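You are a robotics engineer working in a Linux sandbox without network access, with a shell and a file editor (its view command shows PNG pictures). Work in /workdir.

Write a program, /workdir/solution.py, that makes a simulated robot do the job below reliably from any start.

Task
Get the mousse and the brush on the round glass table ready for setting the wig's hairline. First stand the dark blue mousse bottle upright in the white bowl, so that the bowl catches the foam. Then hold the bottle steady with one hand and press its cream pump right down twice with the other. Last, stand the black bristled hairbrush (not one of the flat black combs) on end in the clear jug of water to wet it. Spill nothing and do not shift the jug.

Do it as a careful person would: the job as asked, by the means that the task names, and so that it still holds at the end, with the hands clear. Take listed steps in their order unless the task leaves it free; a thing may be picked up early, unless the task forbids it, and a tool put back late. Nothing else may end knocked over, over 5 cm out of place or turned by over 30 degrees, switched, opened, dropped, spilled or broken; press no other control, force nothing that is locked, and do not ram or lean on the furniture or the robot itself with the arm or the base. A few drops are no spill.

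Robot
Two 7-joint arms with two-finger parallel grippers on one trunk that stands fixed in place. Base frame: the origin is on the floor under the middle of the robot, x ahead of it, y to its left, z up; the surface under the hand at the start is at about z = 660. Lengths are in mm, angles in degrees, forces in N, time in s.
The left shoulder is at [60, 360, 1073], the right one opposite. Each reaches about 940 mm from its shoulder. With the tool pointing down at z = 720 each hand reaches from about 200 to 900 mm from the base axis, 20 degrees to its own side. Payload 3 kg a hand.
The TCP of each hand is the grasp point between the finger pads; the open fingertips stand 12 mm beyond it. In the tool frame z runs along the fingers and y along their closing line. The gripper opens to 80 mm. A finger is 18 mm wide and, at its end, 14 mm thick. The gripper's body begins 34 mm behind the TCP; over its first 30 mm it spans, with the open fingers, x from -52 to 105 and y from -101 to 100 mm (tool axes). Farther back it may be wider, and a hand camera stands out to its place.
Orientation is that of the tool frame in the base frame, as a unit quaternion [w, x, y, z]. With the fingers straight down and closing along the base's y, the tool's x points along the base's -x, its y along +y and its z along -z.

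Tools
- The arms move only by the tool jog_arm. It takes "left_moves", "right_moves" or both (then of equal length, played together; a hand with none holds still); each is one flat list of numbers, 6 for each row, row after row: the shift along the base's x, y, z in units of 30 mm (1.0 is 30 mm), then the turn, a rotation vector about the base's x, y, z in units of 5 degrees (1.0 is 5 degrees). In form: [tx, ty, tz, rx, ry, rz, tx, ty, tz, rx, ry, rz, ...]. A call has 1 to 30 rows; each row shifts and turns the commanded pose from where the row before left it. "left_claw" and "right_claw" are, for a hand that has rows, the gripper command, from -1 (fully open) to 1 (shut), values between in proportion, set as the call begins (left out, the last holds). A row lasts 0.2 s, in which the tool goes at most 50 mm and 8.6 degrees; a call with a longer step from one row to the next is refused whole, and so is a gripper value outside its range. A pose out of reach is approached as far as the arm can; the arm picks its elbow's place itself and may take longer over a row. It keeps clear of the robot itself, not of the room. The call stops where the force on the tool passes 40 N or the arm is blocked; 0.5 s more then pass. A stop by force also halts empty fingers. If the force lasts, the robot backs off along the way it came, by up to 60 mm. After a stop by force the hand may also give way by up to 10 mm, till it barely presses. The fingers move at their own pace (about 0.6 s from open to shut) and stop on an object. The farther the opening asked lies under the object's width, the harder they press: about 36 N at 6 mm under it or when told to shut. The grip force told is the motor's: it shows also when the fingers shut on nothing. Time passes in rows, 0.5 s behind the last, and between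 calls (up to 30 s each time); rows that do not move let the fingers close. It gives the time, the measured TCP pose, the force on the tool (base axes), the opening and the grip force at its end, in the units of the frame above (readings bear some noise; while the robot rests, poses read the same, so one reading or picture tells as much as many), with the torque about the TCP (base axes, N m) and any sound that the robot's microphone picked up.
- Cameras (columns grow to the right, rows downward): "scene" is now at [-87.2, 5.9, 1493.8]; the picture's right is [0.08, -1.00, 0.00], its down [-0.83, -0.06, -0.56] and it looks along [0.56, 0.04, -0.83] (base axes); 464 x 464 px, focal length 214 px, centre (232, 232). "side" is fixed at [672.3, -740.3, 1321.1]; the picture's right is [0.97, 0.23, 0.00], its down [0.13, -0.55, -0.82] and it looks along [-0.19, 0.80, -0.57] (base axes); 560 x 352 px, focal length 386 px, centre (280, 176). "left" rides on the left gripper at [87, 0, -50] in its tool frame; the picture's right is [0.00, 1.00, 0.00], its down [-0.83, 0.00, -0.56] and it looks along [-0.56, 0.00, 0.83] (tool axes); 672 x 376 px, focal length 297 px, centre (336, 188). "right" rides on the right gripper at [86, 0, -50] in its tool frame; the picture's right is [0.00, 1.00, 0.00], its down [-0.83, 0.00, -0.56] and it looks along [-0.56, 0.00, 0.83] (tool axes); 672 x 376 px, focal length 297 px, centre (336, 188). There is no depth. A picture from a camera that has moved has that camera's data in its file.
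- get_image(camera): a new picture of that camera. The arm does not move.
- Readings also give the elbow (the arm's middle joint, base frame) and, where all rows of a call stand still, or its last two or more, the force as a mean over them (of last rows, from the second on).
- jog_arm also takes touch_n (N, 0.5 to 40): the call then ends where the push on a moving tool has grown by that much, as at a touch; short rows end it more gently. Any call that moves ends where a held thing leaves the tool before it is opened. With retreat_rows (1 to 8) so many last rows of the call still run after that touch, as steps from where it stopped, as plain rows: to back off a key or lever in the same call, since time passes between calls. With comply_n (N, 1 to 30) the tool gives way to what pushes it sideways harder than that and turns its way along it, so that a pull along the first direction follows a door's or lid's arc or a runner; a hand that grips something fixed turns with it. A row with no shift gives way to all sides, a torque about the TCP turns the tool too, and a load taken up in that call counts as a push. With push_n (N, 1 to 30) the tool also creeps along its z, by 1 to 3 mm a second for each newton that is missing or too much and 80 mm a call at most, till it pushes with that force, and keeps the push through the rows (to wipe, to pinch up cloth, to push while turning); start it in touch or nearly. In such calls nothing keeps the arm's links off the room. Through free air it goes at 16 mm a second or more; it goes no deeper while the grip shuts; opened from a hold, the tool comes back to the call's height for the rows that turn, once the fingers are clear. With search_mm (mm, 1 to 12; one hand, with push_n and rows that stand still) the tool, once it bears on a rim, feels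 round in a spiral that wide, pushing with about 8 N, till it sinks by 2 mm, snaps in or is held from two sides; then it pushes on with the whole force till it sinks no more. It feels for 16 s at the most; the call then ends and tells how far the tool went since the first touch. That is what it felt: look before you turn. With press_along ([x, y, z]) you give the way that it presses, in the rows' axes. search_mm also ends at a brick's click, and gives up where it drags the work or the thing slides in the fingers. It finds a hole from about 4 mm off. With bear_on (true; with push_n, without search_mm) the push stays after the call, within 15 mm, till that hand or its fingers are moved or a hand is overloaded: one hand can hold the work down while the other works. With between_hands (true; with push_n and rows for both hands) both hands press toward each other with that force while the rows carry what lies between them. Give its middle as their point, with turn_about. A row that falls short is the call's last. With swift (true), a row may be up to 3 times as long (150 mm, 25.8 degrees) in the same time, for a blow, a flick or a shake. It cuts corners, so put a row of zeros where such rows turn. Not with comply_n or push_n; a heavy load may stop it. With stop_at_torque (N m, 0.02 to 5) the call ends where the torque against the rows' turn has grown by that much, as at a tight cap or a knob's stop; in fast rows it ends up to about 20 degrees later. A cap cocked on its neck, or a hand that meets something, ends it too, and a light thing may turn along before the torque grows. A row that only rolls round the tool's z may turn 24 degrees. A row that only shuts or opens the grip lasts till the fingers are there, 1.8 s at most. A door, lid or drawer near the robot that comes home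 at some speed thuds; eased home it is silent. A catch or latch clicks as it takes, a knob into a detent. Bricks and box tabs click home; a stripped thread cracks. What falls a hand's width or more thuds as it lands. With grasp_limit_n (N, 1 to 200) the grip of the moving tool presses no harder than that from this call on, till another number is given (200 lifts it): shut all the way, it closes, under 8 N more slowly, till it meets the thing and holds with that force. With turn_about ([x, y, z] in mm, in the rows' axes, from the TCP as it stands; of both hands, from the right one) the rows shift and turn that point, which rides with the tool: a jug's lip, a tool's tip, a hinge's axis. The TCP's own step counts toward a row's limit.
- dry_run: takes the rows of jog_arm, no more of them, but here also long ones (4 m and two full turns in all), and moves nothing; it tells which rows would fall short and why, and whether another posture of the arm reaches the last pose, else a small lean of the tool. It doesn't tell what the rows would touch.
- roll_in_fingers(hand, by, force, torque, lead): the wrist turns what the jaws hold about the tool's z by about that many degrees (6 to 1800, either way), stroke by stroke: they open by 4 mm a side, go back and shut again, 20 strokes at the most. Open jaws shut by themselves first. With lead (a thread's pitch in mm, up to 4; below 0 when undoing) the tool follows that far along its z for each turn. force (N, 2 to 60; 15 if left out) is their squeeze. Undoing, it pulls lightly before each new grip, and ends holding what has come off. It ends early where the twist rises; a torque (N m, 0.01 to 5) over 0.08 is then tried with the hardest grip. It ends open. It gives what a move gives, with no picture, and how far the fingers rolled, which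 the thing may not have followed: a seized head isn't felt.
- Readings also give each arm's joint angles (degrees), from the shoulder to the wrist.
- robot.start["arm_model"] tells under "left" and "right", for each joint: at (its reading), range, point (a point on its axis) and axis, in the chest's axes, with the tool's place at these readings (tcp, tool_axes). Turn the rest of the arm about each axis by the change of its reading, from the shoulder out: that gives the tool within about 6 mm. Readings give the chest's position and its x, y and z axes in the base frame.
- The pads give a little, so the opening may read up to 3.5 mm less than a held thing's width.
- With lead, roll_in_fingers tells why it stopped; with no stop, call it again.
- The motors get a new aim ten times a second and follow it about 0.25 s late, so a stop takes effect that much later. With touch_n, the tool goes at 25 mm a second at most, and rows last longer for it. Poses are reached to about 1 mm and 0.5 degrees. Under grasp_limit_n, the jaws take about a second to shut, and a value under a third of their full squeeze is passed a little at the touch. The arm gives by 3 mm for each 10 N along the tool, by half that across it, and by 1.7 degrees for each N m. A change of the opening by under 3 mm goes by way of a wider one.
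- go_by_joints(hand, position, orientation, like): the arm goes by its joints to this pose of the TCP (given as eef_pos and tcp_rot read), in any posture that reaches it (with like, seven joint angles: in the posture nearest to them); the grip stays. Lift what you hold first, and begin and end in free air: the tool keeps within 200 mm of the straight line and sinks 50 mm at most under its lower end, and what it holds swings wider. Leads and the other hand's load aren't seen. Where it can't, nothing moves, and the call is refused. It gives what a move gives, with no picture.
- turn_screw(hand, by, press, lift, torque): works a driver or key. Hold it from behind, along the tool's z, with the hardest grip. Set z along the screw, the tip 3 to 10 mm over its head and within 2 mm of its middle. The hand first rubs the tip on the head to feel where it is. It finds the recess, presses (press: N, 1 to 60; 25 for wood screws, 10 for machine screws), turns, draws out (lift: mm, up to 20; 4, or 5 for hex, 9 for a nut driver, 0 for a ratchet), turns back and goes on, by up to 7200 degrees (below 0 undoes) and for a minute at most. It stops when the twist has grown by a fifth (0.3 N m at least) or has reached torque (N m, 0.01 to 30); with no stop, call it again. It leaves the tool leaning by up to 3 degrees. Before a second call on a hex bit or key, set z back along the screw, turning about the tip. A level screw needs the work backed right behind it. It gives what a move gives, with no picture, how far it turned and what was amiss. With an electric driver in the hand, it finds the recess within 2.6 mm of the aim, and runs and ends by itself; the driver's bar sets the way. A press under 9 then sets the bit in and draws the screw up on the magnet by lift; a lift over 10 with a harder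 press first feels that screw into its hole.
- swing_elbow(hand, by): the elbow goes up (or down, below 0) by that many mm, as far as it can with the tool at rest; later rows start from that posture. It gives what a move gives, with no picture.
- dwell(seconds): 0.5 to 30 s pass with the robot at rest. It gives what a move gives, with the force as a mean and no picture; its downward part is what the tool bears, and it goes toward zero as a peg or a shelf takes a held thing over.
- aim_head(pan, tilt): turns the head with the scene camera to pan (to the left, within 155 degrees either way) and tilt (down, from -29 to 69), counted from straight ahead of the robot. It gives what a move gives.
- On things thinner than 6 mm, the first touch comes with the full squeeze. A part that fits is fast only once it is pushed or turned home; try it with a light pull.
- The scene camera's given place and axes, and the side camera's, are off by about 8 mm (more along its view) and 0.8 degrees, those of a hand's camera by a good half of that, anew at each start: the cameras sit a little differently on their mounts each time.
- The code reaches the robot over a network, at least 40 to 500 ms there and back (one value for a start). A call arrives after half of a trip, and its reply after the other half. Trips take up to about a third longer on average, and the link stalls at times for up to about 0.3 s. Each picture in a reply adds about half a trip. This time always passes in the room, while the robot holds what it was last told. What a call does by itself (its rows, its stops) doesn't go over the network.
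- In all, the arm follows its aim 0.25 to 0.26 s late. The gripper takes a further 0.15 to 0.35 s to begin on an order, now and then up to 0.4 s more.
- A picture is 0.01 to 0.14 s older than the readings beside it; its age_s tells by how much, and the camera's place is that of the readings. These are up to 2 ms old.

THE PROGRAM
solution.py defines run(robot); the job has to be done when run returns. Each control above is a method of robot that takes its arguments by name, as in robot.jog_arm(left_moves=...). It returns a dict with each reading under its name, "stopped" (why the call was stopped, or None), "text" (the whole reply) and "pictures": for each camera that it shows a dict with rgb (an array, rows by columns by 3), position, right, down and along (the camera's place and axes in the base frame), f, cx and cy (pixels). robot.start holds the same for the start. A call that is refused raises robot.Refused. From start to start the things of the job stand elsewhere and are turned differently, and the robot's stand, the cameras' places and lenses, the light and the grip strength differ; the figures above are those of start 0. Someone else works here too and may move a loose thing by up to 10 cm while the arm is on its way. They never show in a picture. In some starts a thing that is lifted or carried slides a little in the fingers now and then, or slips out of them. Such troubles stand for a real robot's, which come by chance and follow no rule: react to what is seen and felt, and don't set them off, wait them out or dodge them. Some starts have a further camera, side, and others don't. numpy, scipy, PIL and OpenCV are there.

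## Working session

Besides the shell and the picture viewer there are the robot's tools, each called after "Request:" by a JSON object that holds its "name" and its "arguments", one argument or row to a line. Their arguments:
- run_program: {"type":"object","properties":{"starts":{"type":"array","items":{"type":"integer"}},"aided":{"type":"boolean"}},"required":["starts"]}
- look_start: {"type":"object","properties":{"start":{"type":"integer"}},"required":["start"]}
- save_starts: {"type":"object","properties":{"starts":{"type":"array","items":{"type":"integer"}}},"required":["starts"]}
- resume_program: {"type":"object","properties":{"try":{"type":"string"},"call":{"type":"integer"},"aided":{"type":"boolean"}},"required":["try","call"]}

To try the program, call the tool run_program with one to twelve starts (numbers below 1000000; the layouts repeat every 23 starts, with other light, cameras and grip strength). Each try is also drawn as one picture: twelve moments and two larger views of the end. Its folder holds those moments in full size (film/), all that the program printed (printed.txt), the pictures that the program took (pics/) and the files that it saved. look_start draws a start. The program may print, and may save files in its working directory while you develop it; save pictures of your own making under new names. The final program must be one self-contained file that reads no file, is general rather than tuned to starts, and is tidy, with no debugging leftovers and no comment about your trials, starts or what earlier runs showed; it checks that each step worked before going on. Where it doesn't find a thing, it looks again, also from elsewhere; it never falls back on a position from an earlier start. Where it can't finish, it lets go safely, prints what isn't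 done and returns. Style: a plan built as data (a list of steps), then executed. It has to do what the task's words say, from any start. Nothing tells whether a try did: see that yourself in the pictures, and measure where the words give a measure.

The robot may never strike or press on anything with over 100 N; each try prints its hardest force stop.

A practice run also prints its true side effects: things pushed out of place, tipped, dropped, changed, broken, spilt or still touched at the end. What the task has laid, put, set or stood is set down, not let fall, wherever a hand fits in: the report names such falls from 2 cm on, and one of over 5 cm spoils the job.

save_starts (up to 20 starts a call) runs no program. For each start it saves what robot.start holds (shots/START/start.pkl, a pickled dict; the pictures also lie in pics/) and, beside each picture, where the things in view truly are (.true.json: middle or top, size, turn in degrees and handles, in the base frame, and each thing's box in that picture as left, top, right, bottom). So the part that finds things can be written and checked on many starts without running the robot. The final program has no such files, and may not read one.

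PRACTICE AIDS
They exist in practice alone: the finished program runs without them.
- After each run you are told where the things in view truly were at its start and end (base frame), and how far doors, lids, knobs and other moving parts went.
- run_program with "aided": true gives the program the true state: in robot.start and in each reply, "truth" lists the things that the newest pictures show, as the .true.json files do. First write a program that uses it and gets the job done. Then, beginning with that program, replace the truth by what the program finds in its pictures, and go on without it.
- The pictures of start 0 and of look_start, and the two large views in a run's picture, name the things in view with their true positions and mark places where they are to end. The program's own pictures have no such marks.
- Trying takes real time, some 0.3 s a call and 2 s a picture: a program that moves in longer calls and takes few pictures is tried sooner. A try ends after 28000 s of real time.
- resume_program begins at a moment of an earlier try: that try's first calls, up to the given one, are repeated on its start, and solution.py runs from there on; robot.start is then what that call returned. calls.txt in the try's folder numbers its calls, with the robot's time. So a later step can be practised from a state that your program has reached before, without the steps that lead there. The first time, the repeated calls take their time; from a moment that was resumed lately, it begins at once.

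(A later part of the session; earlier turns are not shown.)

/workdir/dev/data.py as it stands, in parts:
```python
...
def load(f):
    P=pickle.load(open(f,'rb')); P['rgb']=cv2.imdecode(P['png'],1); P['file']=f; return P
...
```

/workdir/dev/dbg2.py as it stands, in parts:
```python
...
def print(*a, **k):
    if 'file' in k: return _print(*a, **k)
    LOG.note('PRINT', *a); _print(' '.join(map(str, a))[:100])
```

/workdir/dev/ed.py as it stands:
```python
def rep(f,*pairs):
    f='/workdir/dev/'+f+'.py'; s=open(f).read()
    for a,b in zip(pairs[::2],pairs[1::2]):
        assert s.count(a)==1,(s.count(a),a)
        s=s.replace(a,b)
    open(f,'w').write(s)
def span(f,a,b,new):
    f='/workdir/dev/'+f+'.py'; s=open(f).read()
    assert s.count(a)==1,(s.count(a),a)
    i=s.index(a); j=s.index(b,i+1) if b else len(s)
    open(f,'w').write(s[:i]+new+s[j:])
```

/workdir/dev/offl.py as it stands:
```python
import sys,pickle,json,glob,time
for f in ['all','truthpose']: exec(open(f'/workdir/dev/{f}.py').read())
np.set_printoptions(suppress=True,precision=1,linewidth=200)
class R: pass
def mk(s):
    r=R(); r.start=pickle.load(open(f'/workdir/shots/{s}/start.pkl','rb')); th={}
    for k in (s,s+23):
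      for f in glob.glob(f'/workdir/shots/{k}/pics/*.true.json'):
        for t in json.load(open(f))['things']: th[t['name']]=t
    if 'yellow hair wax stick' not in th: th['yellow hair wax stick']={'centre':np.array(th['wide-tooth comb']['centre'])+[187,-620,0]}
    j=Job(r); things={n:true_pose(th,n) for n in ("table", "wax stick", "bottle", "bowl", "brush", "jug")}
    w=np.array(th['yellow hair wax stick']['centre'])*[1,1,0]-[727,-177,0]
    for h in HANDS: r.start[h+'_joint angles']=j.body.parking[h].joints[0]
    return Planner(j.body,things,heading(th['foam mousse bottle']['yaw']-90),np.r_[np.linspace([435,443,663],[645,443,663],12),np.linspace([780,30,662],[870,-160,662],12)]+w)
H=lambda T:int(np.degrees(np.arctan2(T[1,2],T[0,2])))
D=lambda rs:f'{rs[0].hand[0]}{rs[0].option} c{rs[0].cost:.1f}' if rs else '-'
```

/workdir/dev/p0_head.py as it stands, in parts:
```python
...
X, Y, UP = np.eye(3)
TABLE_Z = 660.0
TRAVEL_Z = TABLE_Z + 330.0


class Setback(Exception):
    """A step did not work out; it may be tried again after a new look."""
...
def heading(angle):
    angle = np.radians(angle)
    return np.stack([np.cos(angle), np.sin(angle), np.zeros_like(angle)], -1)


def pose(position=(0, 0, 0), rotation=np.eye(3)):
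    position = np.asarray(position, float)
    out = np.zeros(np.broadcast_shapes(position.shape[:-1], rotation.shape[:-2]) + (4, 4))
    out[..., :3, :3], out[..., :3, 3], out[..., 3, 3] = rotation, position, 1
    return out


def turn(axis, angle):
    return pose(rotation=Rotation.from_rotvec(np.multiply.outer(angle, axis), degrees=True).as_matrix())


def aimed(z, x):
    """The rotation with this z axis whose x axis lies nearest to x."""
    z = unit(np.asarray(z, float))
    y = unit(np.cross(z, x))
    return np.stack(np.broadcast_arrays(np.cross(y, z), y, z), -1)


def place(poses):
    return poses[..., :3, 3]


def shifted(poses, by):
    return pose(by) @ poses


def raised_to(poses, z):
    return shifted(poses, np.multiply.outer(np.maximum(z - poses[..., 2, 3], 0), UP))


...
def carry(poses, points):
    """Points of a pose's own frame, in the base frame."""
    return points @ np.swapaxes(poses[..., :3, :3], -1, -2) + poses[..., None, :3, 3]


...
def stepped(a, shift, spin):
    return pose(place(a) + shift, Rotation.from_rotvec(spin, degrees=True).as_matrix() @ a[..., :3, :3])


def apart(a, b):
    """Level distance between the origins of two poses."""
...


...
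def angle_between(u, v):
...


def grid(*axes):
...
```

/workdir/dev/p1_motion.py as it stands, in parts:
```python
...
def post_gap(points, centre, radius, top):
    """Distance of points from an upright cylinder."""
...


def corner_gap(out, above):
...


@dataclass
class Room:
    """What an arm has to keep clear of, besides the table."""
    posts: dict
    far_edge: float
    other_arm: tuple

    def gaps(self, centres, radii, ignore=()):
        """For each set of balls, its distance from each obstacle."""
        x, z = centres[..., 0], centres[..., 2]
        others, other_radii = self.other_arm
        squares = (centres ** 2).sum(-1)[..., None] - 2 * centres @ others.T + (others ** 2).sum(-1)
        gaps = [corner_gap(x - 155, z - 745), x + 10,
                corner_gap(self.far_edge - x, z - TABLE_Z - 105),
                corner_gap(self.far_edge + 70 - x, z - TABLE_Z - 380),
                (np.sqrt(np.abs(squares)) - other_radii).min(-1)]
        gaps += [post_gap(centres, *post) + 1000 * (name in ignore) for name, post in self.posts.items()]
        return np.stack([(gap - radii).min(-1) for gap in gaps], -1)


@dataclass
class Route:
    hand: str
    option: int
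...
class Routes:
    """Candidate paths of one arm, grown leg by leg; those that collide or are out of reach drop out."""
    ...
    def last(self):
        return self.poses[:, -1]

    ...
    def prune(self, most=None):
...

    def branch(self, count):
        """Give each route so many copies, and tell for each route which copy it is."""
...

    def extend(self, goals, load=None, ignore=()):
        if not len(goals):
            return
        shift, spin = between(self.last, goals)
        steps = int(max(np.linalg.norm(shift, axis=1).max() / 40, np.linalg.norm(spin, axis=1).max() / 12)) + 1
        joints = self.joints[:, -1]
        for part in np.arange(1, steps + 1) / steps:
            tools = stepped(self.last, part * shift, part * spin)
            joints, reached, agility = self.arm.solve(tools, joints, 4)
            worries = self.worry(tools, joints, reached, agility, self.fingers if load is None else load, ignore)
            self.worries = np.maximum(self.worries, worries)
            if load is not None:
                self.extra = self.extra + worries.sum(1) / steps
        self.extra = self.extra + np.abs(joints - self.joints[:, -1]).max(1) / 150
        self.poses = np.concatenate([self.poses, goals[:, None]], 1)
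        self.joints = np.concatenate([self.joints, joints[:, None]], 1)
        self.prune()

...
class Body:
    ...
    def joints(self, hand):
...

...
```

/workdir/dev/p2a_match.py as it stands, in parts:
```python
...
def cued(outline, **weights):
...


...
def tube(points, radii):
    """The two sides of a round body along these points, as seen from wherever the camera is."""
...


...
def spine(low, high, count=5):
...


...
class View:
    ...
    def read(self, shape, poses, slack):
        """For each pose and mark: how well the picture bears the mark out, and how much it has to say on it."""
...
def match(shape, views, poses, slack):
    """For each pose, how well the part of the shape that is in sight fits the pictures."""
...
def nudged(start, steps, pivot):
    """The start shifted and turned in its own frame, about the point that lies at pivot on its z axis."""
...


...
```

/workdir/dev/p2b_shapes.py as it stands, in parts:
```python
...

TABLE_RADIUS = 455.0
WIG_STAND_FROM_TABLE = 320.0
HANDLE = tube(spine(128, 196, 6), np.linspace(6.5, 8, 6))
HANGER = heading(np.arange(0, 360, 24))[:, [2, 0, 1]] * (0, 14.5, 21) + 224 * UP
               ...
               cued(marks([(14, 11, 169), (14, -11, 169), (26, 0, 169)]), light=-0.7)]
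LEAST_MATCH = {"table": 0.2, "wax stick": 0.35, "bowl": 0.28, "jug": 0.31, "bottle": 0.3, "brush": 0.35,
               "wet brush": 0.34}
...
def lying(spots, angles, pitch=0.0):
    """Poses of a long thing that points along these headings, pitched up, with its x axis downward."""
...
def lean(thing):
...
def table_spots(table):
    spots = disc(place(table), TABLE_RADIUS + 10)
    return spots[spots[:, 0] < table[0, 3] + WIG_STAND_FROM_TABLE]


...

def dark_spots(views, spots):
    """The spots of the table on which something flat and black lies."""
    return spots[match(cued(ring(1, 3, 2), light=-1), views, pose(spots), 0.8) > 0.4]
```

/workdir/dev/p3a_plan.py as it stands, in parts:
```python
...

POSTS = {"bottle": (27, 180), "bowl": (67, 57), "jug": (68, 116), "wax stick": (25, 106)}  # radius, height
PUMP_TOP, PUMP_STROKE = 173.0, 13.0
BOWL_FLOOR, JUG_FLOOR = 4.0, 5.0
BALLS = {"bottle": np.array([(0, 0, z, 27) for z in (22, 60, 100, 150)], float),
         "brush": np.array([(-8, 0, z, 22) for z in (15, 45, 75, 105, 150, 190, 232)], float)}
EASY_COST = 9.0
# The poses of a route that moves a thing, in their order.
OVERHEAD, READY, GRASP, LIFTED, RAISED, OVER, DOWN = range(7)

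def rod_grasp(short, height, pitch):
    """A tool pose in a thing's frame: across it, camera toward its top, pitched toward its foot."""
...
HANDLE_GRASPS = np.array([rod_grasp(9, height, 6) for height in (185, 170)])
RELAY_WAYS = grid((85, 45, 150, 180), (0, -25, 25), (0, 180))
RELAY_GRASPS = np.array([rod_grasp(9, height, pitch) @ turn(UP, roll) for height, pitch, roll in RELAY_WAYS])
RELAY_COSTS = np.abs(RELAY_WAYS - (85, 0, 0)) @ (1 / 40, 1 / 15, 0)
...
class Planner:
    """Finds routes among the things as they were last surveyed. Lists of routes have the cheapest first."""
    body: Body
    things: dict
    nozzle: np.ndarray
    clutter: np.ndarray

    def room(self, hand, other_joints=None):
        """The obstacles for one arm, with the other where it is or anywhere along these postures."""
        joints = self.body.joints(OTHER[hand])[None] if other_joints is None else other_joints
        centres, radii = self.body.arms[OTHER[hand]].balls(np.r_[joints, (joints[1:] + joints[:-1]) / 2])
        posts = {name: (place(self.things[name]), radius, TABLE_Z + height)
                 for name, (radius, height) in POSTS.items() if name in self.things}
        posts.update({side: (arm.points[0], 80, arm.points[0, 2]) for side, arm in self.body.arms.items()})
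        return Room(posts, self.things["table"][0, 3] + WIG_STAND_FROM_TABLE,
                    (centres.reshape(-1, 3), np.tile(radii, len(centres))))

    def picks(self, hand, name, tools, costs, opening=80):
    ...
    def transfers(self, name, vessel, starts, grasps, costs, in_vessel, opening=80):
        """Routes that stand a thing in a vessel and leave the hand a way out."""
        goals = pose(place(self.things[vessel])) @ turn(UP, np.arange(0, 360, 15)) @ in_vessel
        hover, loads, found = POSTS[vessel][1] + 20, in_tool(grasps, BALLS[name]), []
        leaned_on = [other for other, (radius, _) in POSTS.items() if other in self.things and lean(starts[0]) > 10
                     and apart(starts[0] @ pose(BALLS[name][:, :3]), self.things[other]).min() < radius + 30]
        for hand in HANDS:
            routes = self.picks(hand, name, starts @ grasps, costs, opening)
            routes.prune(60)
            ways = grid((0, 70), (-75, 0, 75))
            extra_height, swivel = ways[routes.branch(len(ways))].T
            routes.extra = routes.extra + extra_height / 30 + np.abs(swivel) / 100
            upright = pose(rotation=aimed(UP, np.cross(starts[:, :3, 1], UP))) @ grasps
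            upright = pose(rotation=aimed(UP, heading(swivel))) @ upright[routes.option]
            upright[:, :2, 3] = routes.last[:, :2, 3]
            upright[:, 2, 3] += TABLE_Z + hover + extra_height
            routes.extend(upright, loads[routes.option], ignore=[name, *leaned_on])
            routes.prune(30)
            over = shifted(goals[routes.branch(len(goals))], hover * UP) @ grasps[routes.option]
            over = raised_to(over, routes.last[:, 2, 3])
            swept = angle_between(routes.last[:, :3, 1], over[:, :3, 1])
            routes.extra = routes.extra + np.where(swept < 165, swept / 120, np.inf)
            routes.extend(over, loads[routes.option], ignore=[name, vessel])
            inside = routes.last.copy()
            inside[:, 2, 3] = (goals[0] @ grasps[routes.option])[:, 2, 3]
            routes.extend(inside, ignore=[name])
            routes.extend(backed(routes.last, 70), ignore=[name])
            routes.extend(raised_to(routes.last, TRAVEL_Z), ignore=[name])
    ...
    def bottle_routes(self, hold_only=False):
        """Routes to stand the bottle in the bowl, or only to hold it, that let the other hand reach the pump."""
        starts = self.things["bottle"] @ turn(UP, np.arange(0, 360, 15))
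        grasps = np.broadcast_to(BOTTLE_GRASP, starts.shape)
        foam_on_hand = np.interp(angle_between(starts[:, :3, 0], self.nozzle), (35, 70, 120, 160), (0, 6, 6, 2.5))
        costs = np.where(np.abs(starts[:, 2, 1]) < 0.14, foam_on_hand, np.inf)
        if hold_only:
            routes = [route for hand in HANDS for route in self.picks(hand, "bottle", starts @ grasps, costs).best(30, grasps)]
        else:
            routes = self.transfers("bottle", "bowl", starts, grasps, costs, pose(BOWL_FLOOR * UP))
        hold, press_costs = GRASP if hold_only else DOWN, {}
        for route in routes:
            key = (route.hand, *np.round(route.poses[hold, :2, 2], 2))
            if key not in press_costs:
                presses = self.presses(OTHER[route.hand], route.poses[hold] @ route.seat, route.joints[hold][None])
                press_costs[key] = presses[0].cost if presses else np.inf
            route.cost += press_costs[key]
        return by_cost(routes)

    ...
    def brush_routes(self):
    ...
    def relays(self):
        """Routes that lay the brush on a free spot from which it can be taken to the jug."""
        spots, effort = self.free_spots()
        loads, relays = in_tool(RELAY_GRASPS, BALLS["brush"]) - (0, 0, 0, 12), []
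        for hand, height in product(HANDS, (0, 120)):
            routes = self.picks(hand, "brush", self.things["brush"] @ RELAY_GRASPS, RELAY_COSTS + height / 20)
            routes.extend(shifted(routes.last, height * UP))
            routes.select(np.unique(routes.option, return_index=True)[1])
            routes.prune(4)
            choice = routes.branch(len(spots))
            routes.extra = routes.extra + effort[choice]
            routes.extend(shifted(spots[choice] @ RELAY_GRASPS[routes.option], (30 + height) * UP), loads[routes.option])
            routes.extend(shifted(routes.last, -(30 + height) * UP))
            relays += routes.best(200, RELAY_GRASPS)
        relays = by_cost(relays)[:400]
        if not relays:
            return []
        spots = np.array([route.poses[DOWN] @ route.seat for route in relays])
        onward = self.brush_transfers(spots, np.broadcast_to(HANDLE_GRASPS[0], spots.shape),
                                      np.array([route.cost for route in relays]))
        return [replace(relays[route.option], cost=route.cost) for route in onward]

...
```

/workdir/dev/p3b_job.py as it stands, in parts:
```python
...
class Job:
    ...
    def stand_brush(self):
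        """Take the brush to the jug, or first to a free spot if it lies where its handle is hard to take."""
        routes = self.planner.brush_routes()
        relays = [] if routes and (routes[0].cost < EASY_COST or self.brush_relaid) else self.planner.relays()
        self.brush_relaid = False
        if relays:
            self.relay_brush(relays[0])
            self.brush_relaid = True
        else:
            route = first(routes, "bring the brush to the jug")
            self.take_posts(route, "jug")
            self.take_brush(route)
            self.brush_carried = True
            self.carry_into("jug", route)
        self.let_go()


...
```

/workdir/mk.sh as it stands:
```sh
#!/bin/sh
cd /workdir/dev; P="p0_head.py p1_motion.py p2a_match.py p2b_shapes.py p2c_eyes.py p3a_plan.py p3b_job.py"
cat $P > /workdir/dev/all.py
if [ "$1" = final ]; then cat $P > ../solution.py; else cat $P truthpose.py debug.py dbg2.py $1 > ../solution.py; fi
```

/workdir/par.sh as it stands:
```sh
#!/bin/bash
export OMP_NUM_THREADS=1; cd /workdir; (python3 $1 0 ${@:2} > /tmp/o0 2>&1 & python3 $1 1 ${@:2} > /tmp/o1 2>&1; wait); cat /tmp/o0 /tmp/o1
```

```bash
cd /workdir/dev && python3 - <<'E'
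from ed import *
rep('p2b_shapes','LEAST_MATCH = {','JUG_HANDLE = cued(tube(np.linspace((66, 0, 28), (71, 0, 95), 6), 8), tint=1)\nLEAST_MATCH = {',
'def dark_spots','''def handle_places(views, jug):
    """Where the jug's faint handle may be."""
    poses = jug @ turn(UP, np.arange(0, 360, 4))
    scores = match(JUG_HANDLE, views, poses, 0.8)
    peaks = (scores > 0.7 * scores.max()) & (scores >= np.maximum(np.roll(scores, 1), np.roll(scores, -1)))
    return place(poses[peaks] @ pose(64 * X))


def dark_spots''','WIG_STAND_FROM_TABLE = 320.0\n','','table[0, 3] + WIG_STAND_FROM_TABLE]','table[0, 3] + WIG_BOARD_FROM_TABLE]')
span('p1_motion','@dataclass\nclass Room','@dataclass\nclass Route','''@dataclass
class Room:
    """What an arm has to keep clear of: the robot's stand, the furniture behind the table, and the things."""
    posts: list  # name, centre, radius, top
    table: np.ndarray
    other_arm: tuple

    def gaps(self, centres, radii, ignore=()):
        """For each set of balls, its distance from each obstacle."""
        x, z = centres[..., 0], centres[..., 2]
        ahead, aside, above = np.moveaxis(centres - self.table, -1, 0)
        others, other_radii = self.other_arm
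        squares = (centres ** 2).sum(-1)[..., None] - 2 * centres @ others.T + (others ** 2).sum(-1)
        gaps = {"stand": corner_gap(x - 155, z - 745), "trunk": x + 10, "desk": corner_gap(500 - ahead, above - 380),
                "board": corner_gap(np.maximum(WIG_BOARD_FROM_TABLE - ahead, np.abs(aside) - 180), above - 45),
                "wig": post_gap(centres, self.table + 520 * X, 135, TABLE_Z + 400),
                "arm": (np.sqrt(np.abs(squares)) - other_radii).min(-1)}
        for name, *post in self.posts:
            gaps[name] = np.minimum(gaps.get(name, np.inf), post_gap(centres, *post) + 1000 * (name in ignore))
        return np.stack([(gap - radii).min(-1) for gap in gaps.values()], -1)


''')
rep('p0_head','TRAVEL_Z = TABLE_Z + 330.0\n','TRAVEL_Z = TABLE_Z + 330.0\nTABLE_RADIUS = 455.0\nWIG_BOARD_FROM_TABLE = 330.0\n')
rep('p2b_shapes','TABLE_RADIUS = 455.0\n','')
rep('p3a_plan','"jug": (68, 116)','"jug": (56, 116)','    nozzle: np.ndarray\n','    nozzle: np.ndarray\n    jug_handles: np.ndarray\n',
'''        posts = {name: (place(self.things[name]), radius, TABLE_Z + height)
                 for name, (radius, height) in POSTS.items() if name in self.things}
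        posts.update({side: (arm.points[0], 80, arm.points[0, 2]) for side, arm in self.body.arms.items()})
        return Room(posts, self.things["table"][0, 3] + WIG_STAND_FROM_TABLE,
                    (centres.reshape(-1, 3), np.tile(radii, len(centres))))
''','''        posts = [(name, place(self.things[name]), radius, TABLE_Z + height)
                 for name, (radius, height) in POSTS.items() if name in self.things]
        posts += [("jug", handle, 14, TABLE_Z + POSTS["jug"][1]) for handle in self.jug_handles]
        posts += [(side, arm.points[0], 80, arm.points[0, 2]) for side, arm in self.body.arms.items()]
        return Room(posts, place(self.things["table"]), (centres.reshape(-1, 3), np.tile(radii, len(centres))))

    def harm_of_fall(self, things):
        """A cost for leaning things that, if they fell, would hit something or go over the table's edge."""
        feet = place(things) * (1, 1, 0) + (TABLE_Z + 20) * UP
        fallen = carry(pose(feet, aimed(things[:, :3, 2] * (1, 1, 0), -UP)), spine(130, 280, 4))
        room = np.minimum(self.room("left").gaps(fallen, 0, ignore=["jug"]).min(1),
                          TABLE_RADIUS - np.linalg.norm(fallen - place(self.things["table"]), axis=2).max(1))
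        return np.interp(room, (-30, 70), (3, 0)) * (lean(things) > 5)
''','LIFTED, RAISED, OVER, DOWN = range(7)','LIFTED, NEARER, RAISED, OVER, DOWN = range(8)',
'''RELAY_WAYS = grid((85, 45, 150, 180), (0, -25, 25), (0, 180))
''','''RELAY_WAYS = np.r_[grid((85, 50, 20, 150, 180, 224), (0, -22, 22), (0, 180)),  # height, pitch, roll
                   grid((20, 224), (-42,), (0, 180)), grid((85, 150, 180, 224), (42,), (0, 180))]
''','''            routes.extend(shifted(routes.last, height * UP))
''','''            routes.extend(routes.last)
            routes.extend(shifted(routes.last, height * UP))
''','"""Routes that stand a thing in a vessel and leave the hand a way out."""','"""Routes that stand a thing in a vessel, keep it low for most of the way, and leave the hand a way out."""')
span('p3a_plan','            ways = grid((0, 70), (-75, 0, 75))','            over = raised_to','''            ways = grid((0, 0.4, 0.7), (-75, 0, 75))
            part, swivel = ways[routes.branch(len(ways))].T
            way = (place(goals[0]) - place(routes.last)) * (1, 1, 0)
            routes.extra = routes.extra + (1 - part) * np.linalg.norm(way, axis=1) / 70 + np.abs(swivel) / 100
            routes.extend(stepped(routes.last, part[:, None] * way, np.outer(swivel, UP)), loads[routes.option], [name])
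            routes.prune(60)
            extra_height = 70 * routes.branch(2)
            routes.extra = routes.extra + extra_height / 20
            upright = pose(rotation=aimed(UP, np.cross(UP, routes.last[:, :3, 1]))) @ grasps[routes.option]
            upright[:, :2, 3] = routes.last[:, :2, 3]
            upright[:, 2, 3] += TABLE_Z + hover + extra_height
            routes.extend(upright, loads[routes.option], ignore=[name, *leaned_on])
            routes.prune(30)
            over = shifted(goals[routes.branch(len(goals))], hover * UP)
            routes.extra = routes.extra + self.harm_of_fall(over)
            over = over @ grasps[routes.option]
''')
rep('p3a_plan','''            over = over @ grasps[routes.option]
            over = raised_to(over, routes''','''            over = raised_to(over @ grasps[routes.option], routes''')
rep('p1_motion','''            self.worries = np.maximum(self.worries, worries)
            if load is not None:
''','''            worries[standing_still] = 0
            self.worries = np.maximum(self.worries, worries)
            if load is not None:
''','''        joints = self.joints[:, -1]
        for part''','''        joints, standing_still = self.joints[:, -1], np.abs(np.c_[shift, spin]).max(1) < 0.01
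        for part''')
rep('p3b_job','''                               dark_spots(''','''                               handle_places(views, self.things["jug"]),
                               dark_spots(''')
rep('offl',"-90),np.r_[","-90),[place(things['jug'])+64*heading(th['water jug']['yaw'])],np.r_[")
E
../mk.sh; cd ..; cat > /tmp/a1.py <<'E'
exec(open('/workdir/dev/offl.py').read())
print(rod_grasp(9,0,42)[:3,2])
for s in range(int(sys.argv[1]),23,2):
    p=mk(s); t=time.time(); rs=p.bottle_routes(); o=f'{s}: {D(rs)} noz{angle_between(rs[0].poses[2][:3,2],p.nozzle):.0f} hi{apart(rs[0].poses[RAISED],rs[0].poses[OVER]):.0f} z{rs[0].poses[OVER][2,3]:.0f}'
    p.things['bottle']=shifted(p.things['bowl'],4*UP); rs=p.brush_routes(); o+=' direct '+D(rs)
    if not rs or rs[0].cost>EASY_COST:
        rs=p.relays(); o+=f' relay {D(rs)} {apart(rs[0].poses[GRASP],rs[0].poses[DOWN]):.0f}'; p.things['brush']=rs[0].poses[DOWN]@rs[0].seat; rs=p.brush_routes()
    print(o,D(rs),f'hi{apart(rs[0].poses[RAISED],rs[0].poses[OVER]):.0f} h{H(rs[0].poses[OVER])} harm',p.harm_of_fall((rs[0].poses[OVER]@rs[0].seat)[None]),round(time.time()-t),flush=True)
E
./par.sh /tmp/a1.py
```

```text
[ 0.7  0.  -0.7]
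0: l18 c18.3 noz158 hi143 z844 direct l0 c10.2 relay r19 c11.5 105 l0 c8.7 hi235 h59 harm [2.5] 18
2: r11 c21.0 noz140 hi141 z844 direct - relay l1 c8.7 91 l0 c5.0 hi178 h-120 harm [0.] 18
4: l1 c17.2 noz36 hi207 z844 direct - relay l1 c13.8 169 l0 c7.2 hi266 h-90 harm [0.] 17
6: l2 c18.6 noz16 hi115 z844 direct - relay l1 c9.2 71 l0 c7.3 hi274 h-90 harm [0.] 16
8: l2 c24.5 noz41 hi115 z844 direct - relay l1 c13.0 246 l0 c6.3 hi190 h-75 harm [0.6] 17
10: r5 c19.4 noz159 hi163 z844 direct - relay l1 c8.6 91 l0 c4.7 hi173 h-135 harm [0.] 17
12: l0 c16.0 noz14 hi176 z844 direct - relay r1 c15.6 153 l0 c4.4 hi192 h59 harm [0.] 17
14: r23 c21.1 noz17 hi162 z844 direct - relay r6 c12.1 136 l0 c7.4 hi284 h-90 harm [0.] 16
16: r0 c22.9 noz14 hi197 z844 direct r0 c11.3 relay r30 c12.3 73 r0 c8.0 hi200 h-15 harm [1.5] 15
18: l23 c17.4 noz31 hi176 z844 direct - relay r1 c16.2 96 l0 c8.4 hi248 h29 harm [3.] 18
20: r7 c15.9 noz24 hi152 z844 direct - relay l1 c9.8 62 l0 c5.2 hi197 h-120 harm [0.] 17
22: r4 c21.4 noz151 hi132 z844 direct - relay l1 c11.8 118 l0 c7.5 hi195 h75 harm [0.] 16
[ 0.7  0.  -0.7]
1: r5 c22.4 noz148 hi217 z844 direct - relay l1 c9.8 74 l0 c6.6 hi253 h-75 harm [0.1] 16
3: r7 c17.0 noz36 hi144 z844 direct - relay r1 c5.9 141 l0 c4.4 hi203 h45 harm [0.] 17
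5: r4 c16.1 noz41 hi127 z844 direct - relay l1 c16.3 348 l0 c6.0 hi157 h75 harm [0.7] 17
7: l3 c21.4 noz38 hi125 z844 direct r0 c8.7 r0 c8.7 hi284 h-30 harm [0.4] 7
9: r9 c18.4 noz32 hi142 z844 direct - relay r1 c8.6 130 l0 c7.0 hi225 h59 harm [2.1] 18
11: r4 c18.3 noz41 hi201 z844 direct - relay r1 c12.8 79 l0 c5.1 hi214 h59 harm [0.] 17
13: l16 c17.4 noz160 hi122 z844 direct - relay r6 c11.0 63 r0 c6.6 hi233 h75 harm [0.] 19
15: r7 c15.1 noz27 hi140 z844 direct - relay l1 c7.2 197 l0 c5.0 hi190 h-90 harm [0.] 16
17: l20 c16.2 noz35 hi191 z844 direct l0 c7.2 l0 c7.2 hi241 h75 harm [0.] 8
19: r6 c19.4 noz162 hi166 z844 direct - relay l1 c9.3 120 l0 c5.7 hi153 h-135 harm [0.] 16
21: r5 c15.5 noz22 hi175 z844 direct - relay r1 c16.8 203 l0 c7.0 hi248 h59 harm [1.7] 15
```

```bash
cd /workdir/dev && python3 - <<'E'
from ed import *
rep('p3b_job','        if relays:\n','        if relays and not (routes and routes[0].cost < relays[0].cost + 2):\n')
E
../mk.sh; cd ..; cat > /tmp/a2.py <<'E'
exec(open('/workdir/dev/offl.py').read())
rng=np.random.default_rng(int(sys.argv[1]))
def ok(p,n,T,m=0):
    pts=carry(T,BALLS[n][:,:3])
    return np.linalg.norm(pts[2,:2]-p.things['table'][:2,3])<430 and (pts[:,0]<p.things['table'][0,3]+330).all() and all((np.linalg.norm(pts[:,:2]-p.things[o][:2,3],axis=1)>r+BALLS[n][:,3]+m).all() for o,(r,_) in POSTS.items() if o!=n)
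def sample(p,n,f,m=0):
    for _ in range(300):
        T=f()
        if ok(p,n,T,m): return T
def brush(p):
    rs=p.brush_routes()
    if rs and rs[0].cost<20: return f'd{rs[0].cost:.0f}'
    rs=p.relays(); return f'r{rs[0].cost:.0f}' if rs else 'FAIL'
def bottle(p):
    rs=p.bottle_routes(); return f'{rs[0].cost:.0f}' if rs else 'FAIL'
rh=lambda:heading(rng.uniform(0,360)); F=[]
for s in range(int(sys.argv[1]),23,2):
    p=mk(s); B,T0=p.things['bottle'],p.things['brush']; o=f'{s}:'
    def case(tag,n,T):
        global o
        p.things[n]=T; r=(brush if n=='brush' else bottle)(p); o+=f' {tag} {r}'
        if r=='FAIL': F.append((s,tag,dict(p.things)))
    r0=p.bottle_routes()[0]
    case('moved','bottle',sample(p,'bottle',lambda:shifted(B,rng.uniform(40,100)*rh()),20))
    case('lying','bottle',sample(p,'bottle',lambda:lying(place(r0.poses[RAISED])*(1,1,0)+684.5*UP+rng.uniform(0,120)*rh(),rng.uniform(0,360))@pose(-70*UP)))
    h=rng.uniform(0,360); case('lean','bottle',lying(place(p.things['bowl'])-22*heading(h)+22*UP,h,42))
    p.things['bottle']=shifted(p.things['bowl'],4*UP)
    case('| moved','brush',sample(p,'brush',lambda:nudged(shifted(T0,rng.uniform(40,100)*rh()),np.array([[0,0,0,rng.uniform(-20,20),0,0]]),120)[0],10))
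    case('drop','brush',sample(p,'brush',lambda:lying(place(p.things['jug'])+5.5*UP+rng.uniform(60,150)*rh(),rng.uniform(0,360))))
    print(o,flush=True); pickle.dump(F,open(f'/tmp/F{sys.argv[1]}.pkl','wb'))
E
time ./par.sh /tmp/a2.py
```

```text
0: moved 24 lying 47 lean 42 | moved d10 drop d13
2: moved 20 lying 41 lean 24 | moved r7 drop r21
4: moved 17 lying 25 lean 22 | moved r12 drop d6
6: moved 19 lying FAIL lean 32 | moved r11 drop r12
8: moved 26 lying FAIL lean 20 | moved r10 drop d10
10: moved 18 lying FAIL lean 30 | moved r9 drop d7
12: moved 16 lying FAIL lean 20 | moved r18 drop r12
14: moved 21 lying 31 lean 31 | moved r14 drop r31
16: moved 23 lying 29 lean 26 | moved d19 drop d7
18: moved 17 lying 28 lean 19 | moved r17 drop d11
20: moved 16 lying FAIL lean 22 | moved r8 drop d9
22: moved 26 lying 29 lean 21 | moved r7 drop d20
1: moved 21 lying 25 lean 24 | moved r7 drop r9
3: moved 17 lying 34 lean 26 | moved d13 drop d9
5: moved 17 lying 26 lean 24 | moved r20 drop r20
7: moved 19 lying FAIL lean 20 | moved d9 drop r11
9: moved 18 lying 29 lean 36 | moved d10 drop r9
11: moved 17 lying 23 lean 20 | moved r9 drop d15
13: moved 17 lying 28 lean 20 | moved r9 drop d7
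15: moved 15 lying 30 lean 36 | moved d14 drop d7
17: moved 18 lying FAIL lean 22 | moved d9 drop FAIL
19: moved 19 lying FAIL lean 29 | moved r8 drop r14
21: moved 15 lying 25 lean 19 | moved r17 drop d8
real	5m37.662s
user	10m46.859s
sys	0m2.795s
```

```bash
cd /workdir/dev && python3 - <<'E'
from ed import *
rep('p3a_plan','''            routes = self.transfers("bottle", "bowl", starts, grasps, costs, pose(BOWL_FLOOR * UP))
''','''            routes = self.transfers("bottle", "bowl", starts, grasps, costs, pose(BOWL_FLOOR * UP))
        if lean(starts[0]) > 20:
            return routes
''')
E
../mk.sh; cd ..; cat > /tmp/a3.py <<'E'
exec(open('/workdir/dev/offl.py').read())
e=Routes.extend
def ext(s,*a,**k):
    e(s,*a,**k); print(len(s.option),end=' ')
Routes.extend=ext
for s,tag,th in pickle.load(open(f'/tmp/F{sys.argv[1]}.pkl','rb')):
    p=mk(s); p.things=th; n='brush' if tag=='drop' else 'bottle'
    print('\n',s,tag,place(th[n]),H(th[n]),{o:place(np.linalg.inv(th[n])@th[o])[1:].round().tolist() for o in POSTS if 0<apart(th[n],th[o])<260})
    print(D(p.bottle_routes() if n=='bottle' else p.relays()),end='')
E
./par.sh /tmp/a3.py
```

```text
 6 lying [315.8  74.6 684.5] -24 {'bowl': [65.0, -61.0]}
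1 1 1 3 0 0 0 0 0 1 1 1 3 1 2 1 0 0 -
 8 lying [516.9 130.6 684.5] -165 {'bowl': [85.0, 196.0]}
0 0 0 0 0 0 0 0 0 1 0 0 0 0 0 0 0 0 -
 10 lying [437.9 199.1 684.5] -40 {'bowl': [-57.0, -72.0], 'jug': [95.0, 93.0]}
0 0 0 0 0 0 0 0 0 0 0 0 0 0 0 0 0 0 -
 12 lying [531.3 -91.3 684.5] 3 {'bowl': [-34.0, -108.0], 'wax stick': [-48.0, 193.0]}
1 0 0 0 0 0 0 0 0 1 0 0 0 0 0 0 0 0 -
 20 lying [448.5 -14.4 684.5] 165 {'bowl': [-178.0, 134.0]}
1 0 0 0 0 0 0 0 0 0 0 0 0 0 0 0 0 0 -
 7 lying [555.7  12.3 684.5] 152 {'bowl': [64.0, 226.0], 'jug': [-98.0, -57.0]}
1 0 0 0 0 0 0 0 0 2 0 0 0 0 0 0 0 0 -
 17 lying [587.9 154.7 684.5] -170 {'bowl': [51.0, 241.0], 'jug': [-50.0, -203.0]}
2 0 0 0 0 0 0 0 0 1 0 0 0 0 0 0 0 0 -
 17 drop [876.6 332.5 665.5] -95 {'jug': [-86.0, 105.0]}
0 0 0 0 0 0 0 0 0 0 0 0 0 0 0 0 0 0 0 0 0 0 0 0 0 0 0 0 -
 19 lying [548.2   1.8 684.5] 140 {'jug': [-144.0, 51.0], 'wax stick': [-15.0, -220.0]}
1 0 0 0 0 0 0 0 0 1 0 0 0 0 0 0 0 0 -
```

```bash
cd /workdir; cat > /tmp/t.py <<'E'
exec(open('/workdir/dev/offl.py').read())
e=Routes.prune
N='stand trunk desk board wig arm bottle bowl jug wax L R table slack agil elbow side'.split()
def pr(s,*a,**k):
    if 0<len(s.option)<4:
        for w,j in zip(s.worries,s.joints):
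            if np.isinf(w).any(): print([n for n,x in zip(N,w) if np.isinf(x)][:4],j[-1].round(),end=' ')
    e(s,*a,**k)
Routes.prune=pr
for s,tag,th in pickle.load(open(f'/tmp/F0.pkl','rb'))+pickle.load(open(f'/tmp/F1.pkl','rb')):
  if tag=='lying':
    p=mk(s); p.things=th; print('\n',s,end=' '); p.bottle_routes()
print(p.body.arms['left'].low,p.body.arms['left'].high)
E
python3 /tmp/t.py
```

```text
 6 ['stand', 'trunk', 'desk', 'board'] [ 29.  99.  18.  25. 120. 170. 119.] ['stand', 'trunk', 'desk', 'board'] [ 29.  99.  16.  23. 117. 158.  79.] ['trunk'] [  99.   43.  -17.  127. -122.   62.   -3.] ['trunk'] [ 103.   36.  -18.  143. -138.   69.    6.] 
 8 ['slack'] [ 16.  26.  13. 143. -78.  14. 118.] ['bowl'] [ 46.  48.   3. 114. -47.  12.  80.] 
 10 ['jug'] [ 22.  53.  25.  94. -12.  39. -92.] ['stand', 'trunk', 'desk', 'board'] [ 27.  98.  16.  35. 123. 154.  66.] 
 12 ['wax'] [  21.   76.   26.   57.  -21.   61. -134.] ['wax'] [  15.   57.   11.   90.   -7.   45. -156.] 
 20 ['stand', 'trunk', 'desk', 'board'] [ 28.  41.  13. 130. -98.  13. 119.] ['stand', 'trunk', 'desk', 'board'] [ 36.  28.  13. 138. -62.  19. 119.] ['stand', 'trunk', 'desk', 'board'] [  76.   99.   -7.   52. -105.  161.  -20.] ['stand', 'trunk', 'desk', 'board'] [  76.   99.   -8.   52. -104.  160.  -20.] 
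 7 ['bowl'] [ 40.  43. -10. 132. -41.  -8.  47.] ['bowl'] [ 52.  47.  -6. 114. -25.  18. 100.] ['bowl'] [ 45.  47.   0. 113. -36.  20. 107.] 
 17 ['bowl'] [ 35.  42. -15. 130. -66.  -3. 100.] ['stand', 'trunk', 'desk', 'board'] [-130.  -43.  164.  132.   63.   -4.  -10.] ['bowl'] [ 45.  54.   4. 100. -33.  19.  68.] 
 19 ['bowl'] [ 34.  43.  -3. 134. -22.  -9.  15.] ['bowl'] [ 58.  49. -10. 111. -12.  21. 102.] [-164.  -99. -164.    6. -164.  -33. -209.] [164.  99. 164. 174. 164. 179. 119.]
```

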